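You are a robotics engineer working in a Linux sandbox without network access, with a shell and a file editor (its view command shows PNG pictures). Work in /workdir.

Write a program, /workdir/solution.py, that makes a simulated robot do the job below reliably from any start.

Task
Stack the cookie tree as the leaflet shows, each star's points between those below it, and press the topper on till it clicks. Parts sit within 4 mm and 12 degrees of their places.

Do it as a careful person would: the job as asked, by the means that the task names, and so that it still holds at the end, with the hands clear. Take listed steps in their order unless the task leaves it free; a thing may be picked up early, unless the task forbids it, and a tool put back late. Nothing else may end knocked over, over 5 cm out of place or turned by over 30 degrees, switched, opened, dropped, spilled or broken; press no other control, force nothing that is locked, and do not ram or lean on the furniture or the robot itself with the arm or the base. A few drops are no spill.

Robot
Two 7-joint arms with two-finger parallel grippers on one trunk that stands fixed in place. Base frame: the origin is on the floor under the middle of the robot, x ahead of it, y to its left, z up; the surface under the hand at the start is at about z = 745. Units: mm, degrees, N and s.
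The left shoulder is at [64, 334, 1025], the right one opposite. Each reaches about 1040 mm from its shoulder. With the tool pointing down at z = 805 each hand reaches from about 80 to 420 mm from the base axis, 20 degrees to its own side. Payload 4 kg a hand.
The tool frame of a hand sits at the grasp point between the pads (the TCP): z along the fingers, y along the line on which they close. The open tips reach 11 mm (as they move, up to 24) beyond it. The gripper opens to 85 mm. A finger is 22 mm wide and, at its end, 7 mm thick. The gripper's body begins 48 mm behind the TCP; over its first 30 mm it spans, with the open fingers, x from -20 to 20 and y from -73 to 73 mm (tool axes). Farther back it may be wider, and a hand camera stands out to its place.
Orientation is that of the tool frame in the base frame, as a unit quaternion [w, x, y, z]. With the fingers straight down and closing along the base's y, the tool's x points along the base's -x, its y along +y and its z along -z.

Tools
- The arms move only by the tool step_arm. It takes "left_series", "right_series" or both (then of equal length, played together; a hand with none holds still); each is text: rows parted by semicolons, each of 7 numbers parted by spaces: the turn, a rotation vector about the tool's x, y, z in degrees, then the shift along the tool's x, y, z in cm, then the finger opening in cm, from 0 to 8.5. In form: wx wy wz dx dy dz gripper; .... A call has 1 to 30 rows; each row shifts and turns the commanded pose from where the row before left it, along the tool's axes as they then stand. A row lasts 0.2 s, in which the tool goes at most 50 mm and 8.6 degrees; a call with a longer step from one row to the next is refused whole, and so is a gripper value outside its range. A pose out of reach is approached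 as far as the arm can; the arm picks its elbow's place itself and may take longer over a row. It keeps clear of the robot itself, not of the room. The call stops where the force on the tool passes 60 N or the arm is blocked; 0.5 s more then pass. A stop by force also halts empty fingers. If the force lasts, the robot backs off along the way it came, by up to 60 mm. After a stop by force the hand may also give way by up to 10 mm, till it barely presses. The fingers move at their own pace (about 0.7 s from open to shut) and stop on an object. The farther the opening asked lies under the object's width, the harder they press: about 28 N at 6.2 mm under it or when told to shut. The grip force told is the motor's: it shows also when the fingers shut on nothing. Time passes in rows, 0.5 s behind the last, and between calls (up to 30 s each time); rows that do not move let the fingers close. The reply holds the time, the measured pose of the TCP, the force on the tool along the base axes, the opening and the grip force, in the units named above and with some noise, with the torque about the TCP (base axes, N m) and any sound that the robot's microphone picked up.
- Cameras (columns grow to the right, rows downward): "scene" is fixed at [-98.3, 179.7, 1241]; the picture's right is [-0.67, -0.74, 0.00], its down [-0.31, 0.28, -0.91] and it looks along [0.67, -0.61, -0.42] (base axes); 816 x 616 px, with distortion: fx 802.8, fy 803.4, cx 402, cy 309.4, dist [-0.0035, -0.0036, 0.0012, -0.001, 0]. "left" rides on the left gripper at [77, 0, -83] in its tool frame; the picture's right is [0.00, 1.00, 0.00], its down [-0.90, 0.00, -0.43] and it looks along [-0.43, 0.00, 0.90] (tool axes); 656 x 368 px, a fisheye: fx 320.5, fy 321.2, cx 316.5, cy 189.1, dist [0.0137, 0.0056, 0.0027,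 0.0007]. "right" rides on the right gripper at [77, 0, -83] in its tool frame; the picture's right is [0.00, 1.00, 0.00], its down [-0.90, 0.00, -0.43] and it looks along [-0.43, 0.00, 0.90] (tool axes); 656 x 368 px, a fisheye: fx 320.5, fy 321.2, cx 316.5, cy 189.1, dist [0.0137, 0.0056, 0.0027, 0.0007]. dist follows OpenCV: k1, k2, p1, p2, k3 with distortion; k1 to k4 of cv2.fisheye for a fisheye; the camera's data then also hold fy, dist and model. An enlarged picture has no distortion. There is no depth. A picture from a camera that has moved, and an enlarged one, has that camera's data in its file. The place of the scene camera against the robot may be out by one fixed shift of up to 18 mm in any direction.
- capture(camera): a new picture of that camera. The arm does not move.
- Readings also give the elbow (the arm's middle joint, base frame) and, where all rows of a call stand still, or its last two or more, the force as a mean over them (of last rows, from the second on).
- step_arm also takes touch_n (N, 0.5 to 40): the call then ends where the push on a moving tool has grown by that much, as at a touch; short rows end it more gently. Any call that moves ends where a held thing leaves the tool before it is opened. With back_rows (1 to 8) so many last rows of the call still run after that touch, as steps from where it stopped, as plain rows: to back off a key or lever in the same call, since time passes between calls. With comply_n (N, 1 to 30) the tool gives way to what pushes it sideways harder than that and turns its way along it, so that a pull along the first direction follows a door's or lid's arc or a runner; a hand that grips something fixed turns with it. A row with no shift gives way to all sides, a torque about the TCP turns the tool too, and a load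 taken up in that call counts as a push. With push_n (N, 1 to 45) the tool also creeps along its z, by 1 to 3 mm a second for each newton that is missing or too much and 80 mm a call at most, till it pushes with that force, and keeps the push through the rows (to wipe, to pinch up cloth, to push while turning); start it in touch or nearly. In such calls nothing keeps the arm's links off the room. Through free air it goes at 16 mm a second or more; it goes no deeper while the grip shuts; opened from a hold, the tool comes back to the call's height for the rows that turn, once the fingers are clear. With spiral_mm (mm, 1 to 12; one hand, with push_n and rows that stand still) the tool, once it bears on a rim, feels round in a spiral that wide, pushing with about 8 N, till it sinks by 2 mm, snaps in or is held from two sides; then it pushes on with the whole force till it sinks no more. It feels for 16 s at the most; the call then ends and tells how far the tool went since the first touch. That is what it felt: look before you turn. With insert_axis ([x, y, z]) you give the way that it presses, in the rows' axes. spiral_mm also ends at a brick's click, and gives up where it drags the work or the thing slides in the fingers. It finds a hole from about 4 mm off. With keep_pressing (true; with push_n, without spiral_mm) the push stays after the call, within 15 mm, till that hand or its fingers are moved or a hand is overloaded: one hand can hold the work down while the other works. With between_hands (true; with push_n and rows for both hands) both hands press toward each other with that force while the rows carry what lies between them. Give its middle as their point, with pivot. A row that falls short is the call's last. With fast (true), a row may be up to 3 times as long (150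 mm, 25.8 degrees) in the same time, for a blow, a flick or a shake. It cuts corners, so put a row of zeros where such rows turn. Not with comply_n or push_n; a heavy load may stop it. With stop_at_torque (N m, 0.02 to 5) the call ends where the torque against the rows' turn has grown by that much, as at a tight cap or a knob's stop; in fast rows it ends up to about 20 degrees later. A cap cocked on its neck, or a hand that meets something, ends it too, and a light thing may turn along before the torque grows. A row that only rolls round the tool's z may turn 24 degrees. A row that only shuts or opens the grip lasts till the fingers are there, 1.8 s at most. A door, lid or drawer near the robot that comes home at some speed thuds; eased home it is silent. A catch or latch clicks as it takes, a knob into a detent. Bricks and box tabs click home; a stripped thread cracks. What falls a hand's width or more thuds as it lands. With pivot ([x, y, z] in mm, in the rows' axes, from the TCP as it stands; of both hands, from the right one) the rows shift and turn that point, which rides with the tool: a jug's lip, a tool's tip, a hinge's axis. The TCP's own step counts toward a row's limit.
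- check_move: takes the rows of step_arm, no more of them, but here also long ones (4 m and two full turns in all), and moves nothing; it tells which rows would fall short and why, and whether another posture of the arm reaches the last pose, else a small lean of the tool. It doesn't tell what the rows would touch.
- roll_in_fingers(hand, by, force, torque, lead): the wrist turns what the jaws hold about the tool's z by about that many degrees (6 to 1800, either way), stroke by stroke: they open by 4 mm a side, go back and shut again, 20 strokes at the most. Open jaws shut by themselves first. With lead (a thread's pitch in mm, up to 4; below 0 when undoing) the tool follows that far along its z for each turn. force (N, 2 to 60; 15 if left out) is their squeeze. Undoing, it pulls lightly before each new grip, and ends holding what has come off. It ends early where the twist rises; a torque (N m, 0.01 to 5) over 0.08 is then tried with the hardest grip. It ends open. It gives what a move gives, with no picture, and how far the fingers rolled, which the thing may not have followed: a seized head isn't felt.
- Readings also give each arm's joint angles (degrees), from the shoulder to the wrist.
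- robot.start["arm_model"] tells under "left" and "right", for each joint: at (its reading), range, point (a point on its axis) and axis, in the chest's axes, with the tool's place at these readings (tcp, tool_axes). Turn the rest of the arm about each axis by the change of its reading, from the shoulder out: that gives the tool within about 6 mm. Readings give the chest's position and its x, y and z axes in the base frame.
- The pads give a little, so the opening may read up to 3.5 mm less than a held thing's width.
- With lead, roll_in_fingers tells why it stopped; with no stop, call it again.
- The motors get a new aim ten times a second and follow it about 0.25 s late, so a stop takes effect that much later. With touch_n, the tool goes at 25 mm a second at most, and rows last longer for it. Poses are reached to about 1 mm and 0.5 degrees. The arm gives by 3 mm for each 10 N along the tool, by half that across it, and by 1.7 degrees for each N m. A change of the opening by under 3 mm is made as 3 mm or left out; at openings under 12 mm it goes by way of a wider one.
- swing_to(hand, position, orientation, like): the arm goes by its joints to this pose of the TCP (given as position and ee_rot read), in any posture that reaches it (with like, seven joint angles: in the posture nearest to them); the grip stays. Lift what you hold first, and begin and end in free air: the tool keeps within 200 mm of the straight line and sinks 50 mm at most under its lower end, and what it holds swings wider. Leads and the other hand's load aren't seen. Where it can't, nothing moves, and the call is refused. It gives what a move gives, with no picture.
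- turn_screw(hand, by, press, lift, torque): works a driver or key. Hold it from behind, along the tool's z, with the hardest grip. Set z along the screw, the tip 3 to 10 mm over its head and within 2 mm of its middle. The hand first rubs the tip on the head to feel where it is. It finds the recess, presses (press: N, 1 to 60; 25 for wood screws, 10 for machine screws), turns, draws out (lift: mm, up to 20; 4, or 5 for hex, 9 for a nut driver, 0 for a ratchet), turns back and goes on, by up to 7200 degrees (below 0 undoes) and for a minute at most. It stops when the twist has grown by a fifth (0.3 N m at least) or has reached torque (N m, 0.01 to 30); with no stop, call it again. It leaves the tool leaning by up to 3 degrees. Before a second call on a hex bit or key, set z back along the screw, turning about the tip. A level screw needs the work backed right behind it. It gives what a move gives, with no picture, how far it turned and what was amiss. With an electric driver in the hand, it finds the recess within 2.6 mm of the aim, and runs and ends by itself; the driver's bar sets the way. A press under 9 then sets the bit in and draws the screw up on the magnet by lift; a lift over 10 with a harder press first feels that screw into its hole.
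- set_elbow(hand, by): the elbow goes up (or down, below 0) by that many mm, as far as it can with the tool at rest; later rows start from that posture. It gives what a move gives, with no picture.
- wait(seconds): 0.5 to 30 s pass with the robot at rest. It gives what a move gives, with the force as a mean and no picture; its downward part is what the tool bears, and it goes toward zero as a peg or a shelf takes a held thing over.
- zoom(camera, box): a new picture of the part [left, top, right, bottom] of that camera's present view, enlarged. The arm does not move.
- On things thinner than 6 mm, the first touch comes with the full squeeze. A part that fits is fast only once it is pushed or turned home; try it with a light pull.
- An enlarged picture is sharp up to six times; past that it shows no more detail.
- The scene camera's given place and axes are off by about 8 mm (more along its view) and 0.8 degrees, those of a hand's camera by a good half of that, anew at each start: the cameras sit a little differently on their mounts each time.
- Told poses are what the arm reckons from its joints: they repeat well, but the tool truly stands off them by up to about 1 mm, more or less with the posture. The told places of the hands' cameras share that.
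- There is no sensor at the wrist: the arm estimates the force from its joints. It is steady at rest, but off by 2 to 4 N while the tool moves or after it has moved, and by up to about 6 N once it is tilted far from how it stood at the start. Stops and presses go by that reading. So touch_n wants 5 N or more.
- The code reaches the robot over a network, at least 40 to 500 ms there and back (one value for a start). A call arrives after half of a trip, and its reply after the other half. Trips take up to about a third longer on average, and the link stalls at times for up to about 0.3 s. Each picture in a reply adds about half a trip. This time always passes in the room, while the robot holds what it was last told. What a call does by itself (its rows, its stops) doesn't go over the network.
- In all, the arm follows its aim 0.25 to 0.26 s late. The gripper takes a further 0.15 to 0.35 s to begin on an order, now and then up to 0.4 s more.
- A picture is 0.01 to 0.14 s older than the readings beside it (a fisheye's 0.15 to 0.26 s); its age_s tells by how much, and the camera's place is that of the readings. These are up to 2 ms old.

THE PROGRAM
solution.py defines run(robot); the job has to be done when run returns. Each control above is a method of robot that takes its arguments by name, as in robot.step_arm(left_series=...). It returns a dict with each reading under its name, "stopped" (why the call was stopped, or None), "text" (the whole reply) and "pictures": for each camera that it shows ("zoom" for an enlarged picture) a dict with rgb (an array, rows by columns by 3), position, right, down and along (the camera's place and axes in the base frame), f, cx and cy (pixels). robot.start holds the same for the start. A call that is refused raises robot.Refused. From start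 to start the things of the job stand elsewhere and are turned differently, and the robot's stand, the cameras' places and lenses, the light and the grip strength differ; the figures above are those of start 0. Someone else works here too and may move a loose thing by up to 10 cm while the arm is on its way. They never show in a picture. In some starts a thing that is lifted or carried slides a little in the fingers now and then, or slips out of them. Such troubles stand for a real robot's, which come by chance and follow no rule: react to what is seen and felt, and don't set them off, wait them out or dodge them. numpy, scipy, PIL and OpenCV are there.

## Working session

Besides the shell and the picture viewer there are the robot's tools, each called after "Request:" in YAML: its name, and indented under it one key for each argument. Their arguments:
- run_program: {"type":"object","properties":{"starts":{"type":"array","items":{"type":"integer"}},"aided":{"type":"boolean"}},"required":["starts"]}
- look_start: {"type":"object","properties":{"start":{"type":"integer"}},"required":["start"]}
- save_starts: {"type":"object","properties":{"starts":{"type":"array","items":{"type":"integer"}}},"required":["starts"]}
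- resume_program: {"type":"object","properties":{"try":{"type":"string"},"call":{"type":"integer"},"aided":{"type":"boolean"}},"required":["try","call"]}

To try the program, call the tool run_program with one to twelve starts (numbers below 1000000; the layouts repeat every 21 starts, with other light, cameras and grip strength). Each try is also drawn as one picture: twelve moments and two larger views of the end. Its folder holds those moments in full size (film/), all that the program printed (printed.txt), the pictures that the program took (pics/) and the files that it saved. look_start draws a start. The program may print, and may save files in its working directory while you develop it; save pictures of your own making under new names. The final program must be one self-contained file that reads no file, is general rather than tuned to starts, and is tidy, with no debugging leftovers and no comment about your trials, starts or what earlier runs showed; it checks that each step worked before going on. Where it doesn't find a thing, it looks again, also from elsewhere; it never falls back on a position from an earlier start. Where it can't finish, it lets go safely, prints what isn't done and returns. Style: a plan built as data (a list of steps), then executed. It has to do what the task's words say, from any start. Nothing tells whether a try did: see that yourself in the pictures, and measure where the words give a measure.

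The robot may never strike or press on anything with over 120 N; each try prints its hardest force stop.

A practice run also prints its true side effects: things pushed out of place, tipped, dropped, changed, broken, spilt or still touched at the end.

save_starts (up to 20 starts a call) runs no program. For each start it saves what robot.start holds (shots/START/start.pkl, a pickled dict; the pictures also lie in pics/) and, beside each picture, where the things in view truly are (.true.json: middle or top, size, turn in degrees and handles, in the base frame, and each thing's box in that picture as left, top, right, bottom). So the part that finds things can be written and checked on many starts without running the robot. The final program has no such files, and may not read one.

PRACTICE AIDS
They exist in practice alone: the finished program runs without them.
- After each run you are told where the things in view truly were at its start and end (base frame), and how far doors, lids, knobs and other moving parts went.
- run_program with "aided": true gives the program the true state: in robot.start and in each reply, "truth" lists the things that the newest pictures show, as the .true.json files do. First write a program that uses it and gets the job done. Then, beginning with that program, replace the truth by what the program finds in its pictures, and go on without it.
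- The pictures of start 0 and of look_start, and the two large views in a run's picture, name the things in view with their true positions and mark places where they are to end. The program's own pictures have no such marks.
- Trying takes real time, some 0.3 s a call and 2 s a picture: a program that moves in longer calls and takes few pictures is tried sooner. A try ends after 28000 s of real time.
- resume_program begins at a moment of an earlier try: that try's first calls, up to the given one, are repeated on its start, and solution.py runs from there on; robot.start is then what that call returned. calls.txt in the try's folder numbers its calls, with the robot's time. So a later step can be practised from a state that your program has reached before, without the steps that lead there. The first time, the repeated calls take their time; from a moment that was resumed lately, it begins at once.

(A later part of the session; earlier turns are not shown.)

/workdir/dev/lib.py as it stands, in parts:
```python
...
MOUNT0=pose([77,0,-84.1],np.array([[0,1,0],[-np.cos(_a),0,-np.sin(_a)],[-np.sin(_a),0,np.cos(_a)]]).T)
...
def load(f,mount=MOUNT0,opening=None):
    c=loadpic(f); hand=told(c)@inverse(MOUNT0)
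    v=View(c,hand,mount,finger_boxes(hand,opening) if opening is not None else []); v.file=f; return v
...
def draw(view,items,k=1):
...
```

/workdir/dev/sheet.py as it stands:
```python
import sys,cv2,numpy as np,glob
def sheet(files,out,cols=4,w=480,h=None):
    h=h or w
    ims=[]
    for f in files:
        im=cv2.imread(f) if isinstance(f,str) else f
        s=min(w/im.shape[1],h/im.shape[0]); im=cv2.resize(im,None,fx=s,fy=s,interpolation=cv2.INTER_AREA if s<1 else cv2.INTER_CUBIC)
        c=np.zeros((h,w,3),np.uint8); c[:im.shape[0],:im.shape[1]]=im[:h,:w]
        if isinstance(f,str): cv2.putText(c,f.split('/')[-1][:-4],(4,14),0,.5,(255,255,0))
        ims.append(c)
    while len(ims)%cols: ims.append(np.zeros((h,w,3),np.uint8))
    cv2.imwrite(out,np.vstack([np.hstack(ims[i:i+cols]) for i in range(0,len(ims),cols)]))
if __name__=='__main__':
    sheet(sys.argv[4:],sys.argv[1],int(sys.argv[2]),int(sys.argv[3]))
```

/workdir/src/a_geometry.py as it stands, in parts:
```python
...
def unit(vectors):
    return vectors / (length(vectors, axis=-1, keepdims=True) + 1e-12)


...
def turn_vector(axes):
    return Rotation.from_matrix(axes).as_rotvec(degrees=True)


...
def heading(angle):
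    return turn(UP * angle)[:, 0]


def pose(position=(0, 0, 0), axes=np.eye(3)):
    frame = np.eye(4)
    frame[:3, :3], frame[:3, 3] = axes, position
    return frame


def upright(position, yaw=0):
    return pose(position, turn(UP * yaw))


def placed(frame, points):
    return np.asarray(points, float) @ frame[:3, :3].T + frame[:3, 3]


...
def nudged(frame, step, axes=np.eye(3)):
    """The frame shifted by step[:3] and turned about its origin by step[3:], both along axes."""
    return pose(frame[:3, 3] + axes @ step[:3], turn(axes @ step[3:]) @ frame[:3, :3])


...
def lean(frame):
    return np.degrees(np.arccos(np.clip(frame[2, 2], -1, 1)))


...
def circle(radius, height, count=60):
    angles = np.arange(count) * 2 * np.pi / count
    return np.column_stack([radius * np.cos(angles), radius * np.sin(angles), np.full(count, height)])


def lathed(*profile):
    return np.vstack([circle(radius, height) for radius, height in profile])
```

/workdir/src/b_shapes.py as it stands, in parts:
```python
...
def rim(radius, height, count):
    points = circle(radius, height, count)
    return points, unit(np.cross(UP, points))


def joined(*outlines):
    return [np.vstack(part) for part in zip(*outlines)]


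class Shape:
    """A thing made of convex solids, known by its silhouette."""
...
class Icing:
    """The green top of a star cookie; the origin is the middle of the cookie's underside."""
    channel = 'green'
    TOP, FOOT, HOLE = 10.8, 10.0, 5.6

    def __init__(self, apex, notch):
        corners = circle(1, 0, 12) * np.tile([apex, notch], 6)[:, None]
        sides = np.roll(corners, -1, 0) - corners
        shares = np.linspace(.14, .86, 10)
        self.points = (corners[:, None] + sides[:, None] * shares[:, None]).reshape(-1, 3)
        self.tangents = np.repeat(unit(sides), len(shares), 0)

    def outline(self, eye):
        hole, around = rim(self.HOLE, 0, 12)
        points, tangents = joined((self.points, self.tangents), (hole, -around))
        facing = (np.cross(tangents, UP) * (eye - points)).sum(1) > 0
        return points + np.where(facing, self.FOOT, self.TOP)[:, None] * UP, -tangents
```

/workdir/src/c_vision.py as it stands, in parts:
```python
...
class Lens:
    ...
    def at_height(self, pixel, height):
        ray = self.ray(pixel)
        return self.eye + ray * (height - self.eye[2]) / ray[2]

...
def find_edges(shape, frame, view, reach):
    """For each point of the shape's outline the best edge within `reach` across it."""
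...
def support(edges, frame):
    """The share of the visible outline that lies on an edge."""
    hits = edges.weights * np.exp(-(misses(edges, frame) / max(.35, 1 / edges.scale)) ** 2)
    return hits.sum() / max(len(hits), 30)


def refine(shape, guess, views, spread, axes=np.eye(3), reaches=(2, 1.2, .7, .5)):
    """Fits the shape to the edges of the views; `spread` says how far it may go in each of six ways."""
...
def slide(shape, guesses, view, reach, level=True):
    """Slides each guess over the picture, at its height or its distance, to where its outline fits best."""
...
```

View /workdir/pics/a.png

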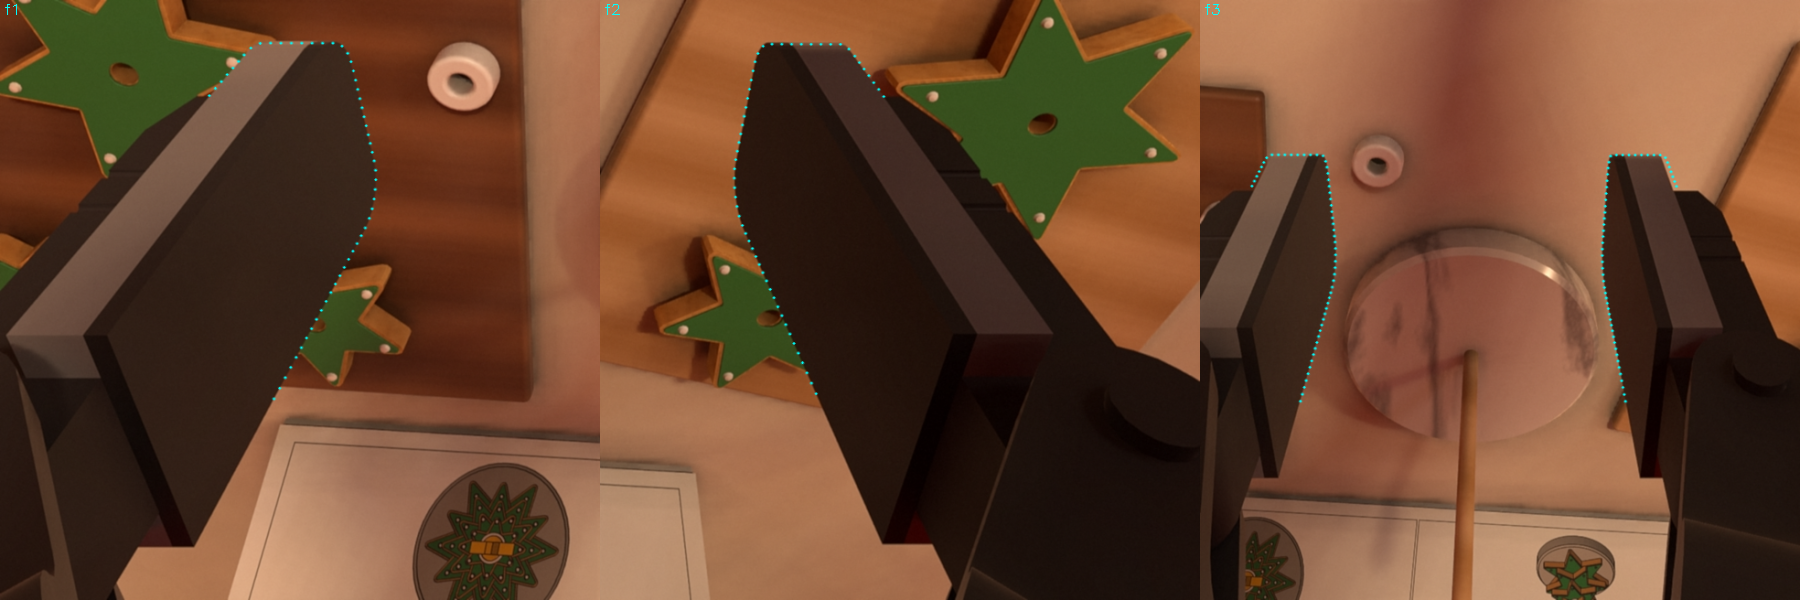

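```bash
cd /workdir && python3 - <<'E'
s=open('src/b_shapes.py').read()
s=s.replace("TOP, FOOT, HOLE = 10.8, 10.0, 5.6","TOP, FOOT, HOLE = 11.0, 10.7, 5.27")
s+='''class Mint(Shape):
    """A ring with rounded rims; the origin is its middle."""
    RADIUS, HEIGHT, ROUND, HOLE = 12.5, 12.0, 1.8, 5.0

    def __init__(self):
        quarter = np.radians([0, 30, 60, 90])
        radii = self.RADIUS - self.ROUND * (1 - np.cos(quarter))
        heights = self.HEIGHT / 2 - self.ROUND * (1 - np.sin(quarter))
        super().__init__(lathed(*zip(radii, heights), *zip(radii, -heights)))

    def outline(self, eye):
        """The silhouette and, of the face that is turned to the eye, the near lip of the hole."""
        side = np.sign(eye[2])
        steep = np.arctan2(abs(eye[2]) - self.HEIGHT / 2, length(eye[:2]))
        points, tangents = rim(self.HOLE + self.ROUND * (1 - np.sin(steep)),
                               side * (self.HEIGHT / 2 - self.ROUND * (1 - np.cos(steep))), 60)
        near = (points[:, :2] @ unit(eye[:2]) > (2 if steep < 1.2 else -9)) & (steep > .2)
        return joined(super().outline(eye), (points[near], tangents[near]))


def star_corners(points, apex, notch):
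    return circle(1, 0, 2 * points) * np.tile([apex, notch], points)[:, None]


def spikes(corners, low, high):
    """Convex solids for the points of a star in the x-y plane."""
    kites = [np.vstack([corners[[k - 1, k, k + 1]], np.zeros(3)]) for k in range(0, len(corners), 2)]
    return [np.vstack([kite + low * UP, kite + high * UP]) for kite in kites]


def topper_shape(apex=21.5, notch=9.5, middle=32., radius=10.5, height=17):
    """A star in the x-z plane on a round socket; the origin is the middle of the socket's mouth."""
    stood = pose(UP * middle, np.array([UP, X, Y]).T)
    star = [placed(stood, spike) for spike in spikes(star_corners(5, apex, notch), -5, 5)]
    return Shape(lathed((radius - .5, 0), (radius, .5), (radius, height), (7, height + 4)), *star)


def dowel_shape(shown, tip=2.2, taper=5.5):
    """The top `shown` mm of the dowel; the origin is its tip."""
    return Shape(lathed((tip, 0), (4, -taper), (4, -shown)))


def finger_reach(opening):
    """How far the finger tips stand out beyond the TCP."""
    return 24 - .935 * (57.15 - np.sqrt(57.15 ** 2 - (opening / 2 - 5.1) ** 2))


def finger_boxes(hand, opening):
    tip, inner = finger_reach(opening), opening / 2
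    boxes = [((0, inner + 4, tip - 19), (11.3, 3.8, 19.3)), ((0, inner + 14, tip - 42), (14, 9, 28)),
             ((0, inner / 2 + 14, -58), (20, inner / 2 + 14, 12))]
    return [(hand @ pose(np.multiply(middle, (1, side, 1))), np.array(half))
            for middle, half in boxes for side in (-1, 1)]


class Pad(Shape):
    """The end of one wide open finger, in the tool frame."""
    OPENING = 85.5

    def __init__(self, side):
        self.tip = finger_reach(self.OPENING)
        quarter = circle(5, 0, 24)[:7, :2] + [6, self.tip - 5]
        half = np.vstack([quarter, [11, self.tip - 37.5]])
        face = np.vstack([half, half * [-1, 1]])
        super().__init__(np.vstack([np.insert(face, 1, side * (self.OPENING / 2 + y), 1) for y in (0, 7)]))

    def outline(self, eye):
        points, tangents = super().outline(eye)
        free = points[:, 2] > self.tip - np.where(points[:, 0] < 0, 26, 12)
        return points[free], tangents[free]


'''
open('src/b_shapes.py','w').write(s)
E
cat > dev/t4.py <<'E'
exec(open('/workdir/dev/lib.py').read())
from scipy.optimize import minimize, least_squares
P='runs/006_start0/pics/'
# mount of start 0 from the fingers in run 007 and stars in 006
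M=MOUNT0
views=[load(P+n+'_zoom.png') for n in ('009','016','006','011','004','013')]
for v,(c,yaw,a,b) in zip(views,(((572,-190),-90,61.7,29),((572,-680),-77,54.2,25.5),((694,-245),-64,46.7,22),((694,-625),-51,39,18.6),((687,-130),-38,31.5,15),((687,-740),-25,24.6,12))):
    T=upright([*c,761],yaw); ic=Icing(a,b); f=refine(ic,slide(ic,[T],v,15)[0].frame,[v],[5,5,8,3,3,3],reaches=(3,2,1,.5))
    print(f.support.round(2),(v.hand[:3,:3].T@(f.frame[:3,3]-T[:3,3])),lean(f.frame).round(1))
ims=[]
tp=topper_shape(); vs=[load(P+n+'_zoom.png') for n in ('019','023','026','030')]
for v in vs:
    g=slide(tp,[upright([532,-790,755],90)],v,12)[0]; f=refine(tp,g.frame,[v],[5,5,8,2,2,3],reaches=(3,2,1,.7,.5)); print('topper',g.support,f.support,f.frame[:3,3]); ims.append(draw(v,[(tp,f.frame)]))
m=Mint()
for n in ('033','036','038'):
    v=load(P+n+'_zoom.png'); T=json.load(open(P+n+'_zoom.json')); p=v.at_height(np.array([328,328.]),751)
    g=slide(m,[upright(p)],v,12)[0]; f=refine(m,g.frame,[v],[5,5,8,3,3,3]); print('mint',g.support,f.support,f.frame[:3,3],lean(f.frame)); ims.append(draw(v,[(m,f.frame)]))
v=load(P+'042_zoom.png'); d=dowel_shape(30); g=slide(d,[upright([621,-436,919])],v,12)[0]; f=refine(d,g.frame,[v],[5,5,5,.1,.1,.1]); print('dowel',g.support,f.support,f.frame[:3,3]); ims.append(draw(v,[(d,f.frame)]))
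sheet(ims,'pics/a.png',4,490)
E
time python3 dev/t4.py
```

```text
0.98 [ 2.04 -0.76  1.29] 0.1
0.98 [ 1.99 -1.68  0.75] 0.2
0.98 [ 2.11 -1.41  1.  ] 0.4
0.95 [ 2.22 -1.4   1.46] 0.4
0.92 [ 2.01 -1.45 -0.28] 0.2
0.74 [ 2.6  -1.07 -0.98] 0.8
topper 0.34614843309654475 0.6428526569457035 [ 531.9  -792.81  750.14]
topper 0.2263273182265411 0.2897583425574293 [ 521.42 -789.36  751.28]
topper 0.20457172518917352 0.7619186184750368 [ 533.4  -792.88  744.44]
topper 0.27865465313478593 0.8534563299941921 [ 534.12 -787.97  749.74]
mint 0.49816066555062444 0.9482898890590741 [ 448.09 -484.3   750.6 ] 0.5879050467076471
mint 0.5017675204436668 0.922915690622265 [ 447.71 -483.4   749.18] 0.13552963501468587
mint 0.3814730922712556 0.9466701262138256 [ 448.12 -483.72  749.9 ] 0.3126128577921019
dowel 0.35620935428863887 0.9028207832081031 [ 618.74 -438.28  917.61]
real	0m1.220s
user	0m1.195s
sys	0m0.184s
```

View /workdir/pics/a.png

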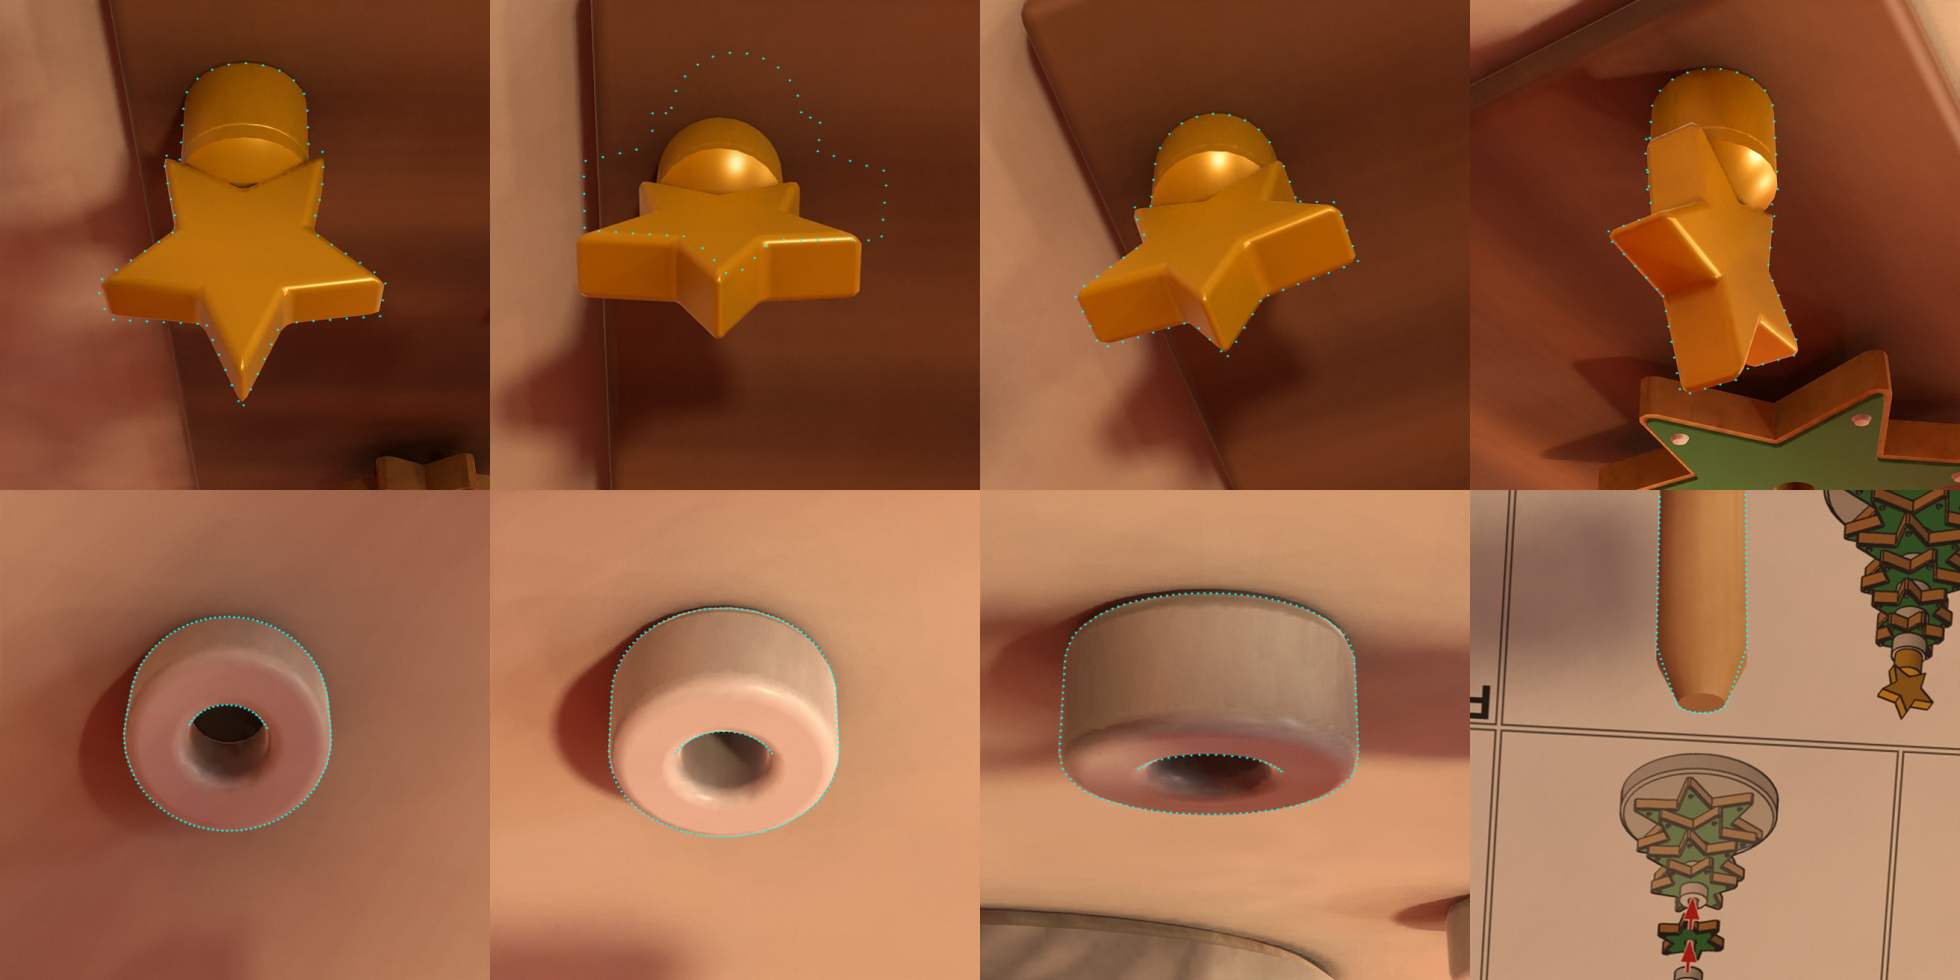

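```bash
cd /workdir && cat > dev/t5.py <<'E'
exec(open('/workdir/dev/lib.py').read())
from scipy.optimize import least_squares
P='runs/006_start0/pics/'
M=nudged(MOUNT0,np.array([-2.1,1.35,-1.2,0,0,0]))
def tune(make,x0,items,spread,steps=(2,1.2,.8,.5,.4,.4)):
    x=np.array(x0,float); frames=[T for T,vs in items]
    for reach in steps:
        sh=make(*x); E=[[find_edges(sh,T,v,reach) for v in vs] for T,(_,vs) in zip(frames,items)]
        def res(p):
            sh=make(*p[:len(x)]); r=[]
            for k,(T,es) in enumerate(zip(frames,E)):
                d=p[len(x)+6*k:][:6]; T2=nudged(T,d); T0=items[k][0]
                for e in es:
                    own,tg=sh.outline(placed(inverse(T2),e.view.eye)); px,n=e.view.outline(placed(T2,own),tg@T2[:3,:3].T); n=np.column_stack([n.real,n.imag])
                    D=length(e.pixels[:,None]-px,axis=2)+50*(abs(e.normals@n.T)<.8); j=D.argmin(1)
                    r.append(((px[j]-e.pixels)*n[j]).sum(1)/e.scale*e.weights)
                r.append(np.r_[T2[:3,3]-T0[:3,3],turn_vector(T2[:3,:3]@T0[:3,:3].T)]/spread*.3)
            return np.concatenate(r+[(p[:len(x)]-x0)*.1])
        s=least_squares(res,np.r_[x,np.zeros(6*len(items))]+1e-3,loss='cauchy',f_scale=reach/4,max_nfev=12,diff_step=None,x_scale=1)
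        x=s.x[:len(x)]; frames=[nudged(T,s.x[len(x)+6*k:][:6]) for k,T in enumerate(frames)]
    return x,frames,np.median(abs(s.fun))
views=[load(P+n+'_zoom.png',M) for n in ('009','016','006','011','004','013')]
for v,(c,yaw,a,b) in zip(views,(((572,-190),-90,61.7,29),((572,-680),-77,54.2,25.5),((694,-245),-64,46.7,22),((694,-625),-51,39,18.6),((687,-130),-38,31.5,15),((687,-740),-25,24.6,12))):
    T=upright([*c,761],yaw); ic=Icing(a,b); T=refine(ic,slide(ic,[T],v,15)[0].frame,[v],[5,5,.01,.01,.01,3]).frame
    def mk(a,b,h):
        s=Icing(a,b); s.HOLE=h; return s
    x,fr,e=tune(mk,[a,b,5.3],[(T,[v])],np.array([5,5,.01,.1,.1,5]),(.8,.5)); print(x,e.round(3))
vs=[load(P+n+'_zoom.png',M) for n in ('019','023','026','030')]
x,fr,e=tune(topper_shape,[21,9,32,10.5,17],[(upright([532,-790,755],90),[v]) for v in vs],np.array([1,1,.3,.1,.1,1])); print('topper',x,e,[f[:3,3] for f in fr])
tp=topper_shape(*x); ims=[draw(v,[(tp,f)]) for v,f in zip(vs,fr)]
sheet(ims,'pics/a.png',4,490)
def mk(r,ro,h):
    class N(Mint): RADIUS=r; ROUND=ro; HOLE=h
    return N()
vs=[load(P+n+'_zoom.png',M) for n in ('033','036','038')]
x,fr,e=tune(mk,[12.5,1.8,5],[(upright([448,-482,751]),[v]) for v in vs],np.array([1,1,.3,.1,.1,.1])); print('mint',x,e,[f[:3,3] for f in fr])
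v=load(P+'042_zoom.png',M)
x,fr,e=tune(lambda a,b,r:Shape(lathed((a,0),(r,-b),(r,-30))),[2.2,5.5,4],[(upright([621,-436,919]),[v])],np.array([1,1,.3,.1,.1,.1])); print('dowel',x,e,[f[:3,3] for f in fr])
E
time python3 dev/t5.py
```

```text
[61.68 28.97  5.33] 0.021
[54.34 25.52  5.36] 0.025
[46.81 22.01  5.3 ] 0.031
[39.22 18.47  5.28] 0.026
[32.03 14.97  5.33] 0.038
[25.88 11.89  5.2 ] 0.047
topper [20.74  9.4  31.24 10.14 16.19] 0.04887455944239746 [array([ 530.72, -791.37,  754.36]), array([ 534.18, -790.7 ,  751.12]), array([ 532.93, -791.15,  752.58]), array([ 531.94, -789.01,  755.01])]
mint [12.61  1.96  4.9 ] 0.04437479947651658 [array([ 449.57, -481.89,  751.03]), array([ 448.24, -481.55,  751.02]), array([ 448.42, -482.03,  752.07])]
dowel [2.05 4.04 4.05] 0.00719626962408792 [array([ 621.34, -436.48,  919.03])]
real	0m16.054s
user	0m18.832s
sys	0m0.120s
```

View /workdir/pics/a.png

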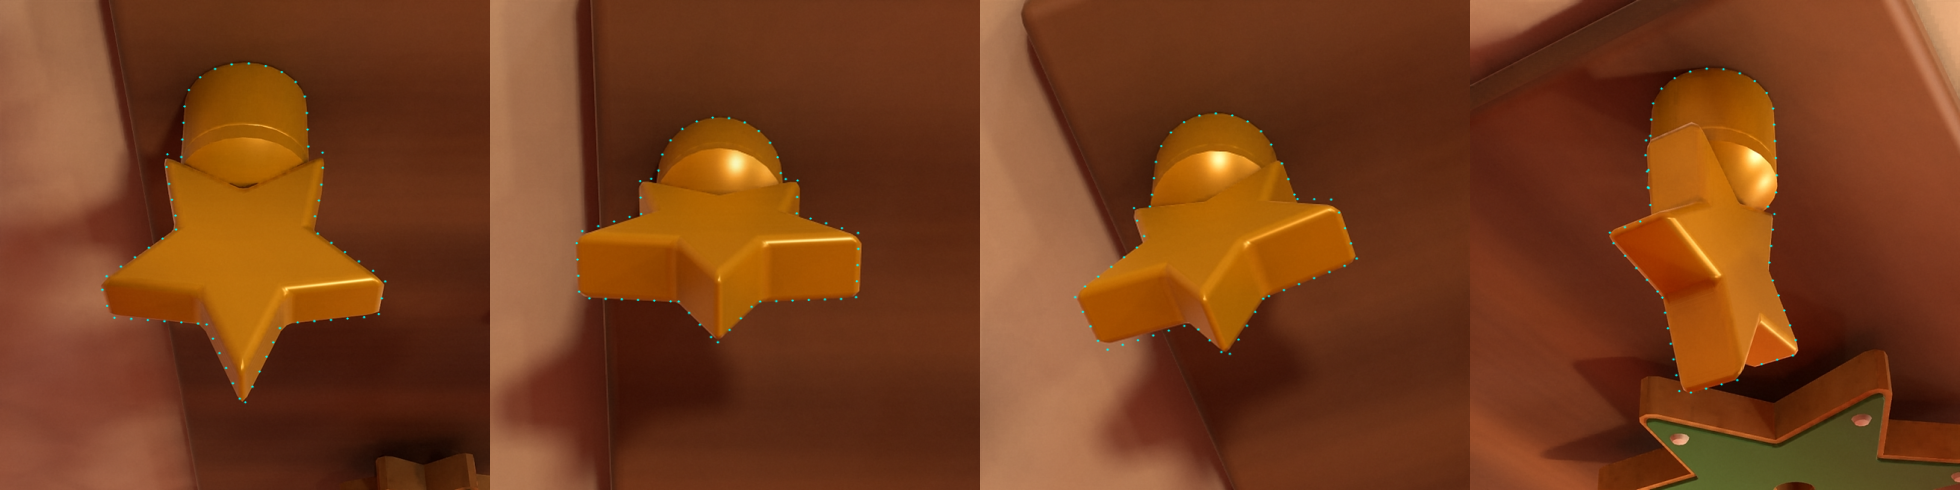

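```bash
cd /workdir && python3 - <<'E'
s=open('src/b_shapes.py').read()
a=s.index("def star_corners"); b=s.index("def finger_reach")
s=s[:a]+'''def spikes(count, apex, notch, blunt, layers):
    """Convex solids for the points of a star, built of layers (height, how far drawn in)."""
    foot = notch * heading(180 / count)[:2]
    half = np.array([foot, [apex, 0] + (foot - [apex, 0]) * blunt / (apex - foot[0])])
    kite = np.vstack([half, half * [1, -1]])
    inward = np.array([[1, .7], [1, .3], [1, -.7], [1, -.3]]) * [[.9, 1], [1.6, 1], [.9, 1], [1.6, 1]]
    spike = np.vstack([np.insert(np.vstack([kite - inward * inset, [0, 0]]), 2, height, 1) for height, inset in layers])
    return [placed(upright((0, 0, 0), 360 * k / count), spike) for k in range(count)]


def topper_shape(apex=21.5, notch=9.4, middle=32., radius=10.3, height=16.5, blunt=1., bevel=.8):
    """A star in the x-z plane on a round socket; the origin is the middle of the socket's mouth."""
    stood = pose(UP * middle, np.array([UP, X, Y]).T)
    star = spikes(5, apex, notch, blunt, [(-5, bevel), (-4.2, 0), (4.2, 0), (5, bevel)])
    socket = lathed((radius - .5, 0), (radius, .5), (radius, height), (7, height + 4))
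    shape = Shape(socket, *[placed(stood, spike) for spike in star])
    shape.detail = 360
    return shape


def dowel_shape(shown):
    """The top `shown` mm of the dowel; the origin is its tip."""
    return Shape(lathed((2.03, 0), (4.02, -4), (4.02, -shown)))


'''+s[b:]
s=s.replace("12.5, 12.0, 1.8, 5.0","12.55, 12.0, 2.0, 4.9").replace("10.7, 5.27","10.7, 5.3")
open('src/b_shapes.py','w').write(s)
t=open('dev/t5.py').read()
t=t[:t.index("views=[load")]+'''vs=[load(P+n+'_zoom.png',M) for n in ('019','023','026','030')]
x,fr,e=tune(topper_shape,[21.5,9.4,32,10.3,16.5,1,.8],[(upright([532,-790,755],90),[v]) for v in vs],np.array([1,1,.1,.1,.1,1]),(1.5,1,.8,.5,.4)); print('topper',x,e,[f[:3,3] for f in fr])
tp=topper_shape(*x); ims=[draw(v,[(tp,f)]) for v,f in zip(vs,fr)]
print([refine(tp,f,[v],[5,5,8,2,2,3]) .frame[:3,3] for v,f in zip(vs,fr)])
sheet(ims,'pics/a.png',4,490)
'''
open('dev/t5b.py','w').write(t)
E
time python3 dev/t5b.py; python3 dev/sheet.py pics/b.png 2 656 runs/011_start38/pics/*right.png; python3 -c "
import cv2,numpy as np
im=cv2.imread('pics/b.png'); b=np.vstack([im[k*656:k*656+368] for k in range(4)]); a=cv2.imread('pics/a.png'); a=cv2.resize(a,(1312,328)); cv2.imwrite('pics/a.png',np.vstack([a,b]))"
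```

```text
topper [20.98 10.15 31.25 10.09 16.02  0.57  1.39] 0.03848510554407657 [array([ 530.48, -791.34,  754.52]), array([ 533.04, -790.6 ,  755.  ]), array([ 532.09, -790.85,  754.99]), array([ 531.63, -789.44,  755.62])]
[array([ 530.59, -791.35,  754.36]), array([ 532.97, -790.61,  755.25]), array([ 532.2 , -790.92,  754.68]), array([ 531.63, -789.46,  755.65])]
real	0m12.950s
user	0m17.113s
sys	0m0.112s
```

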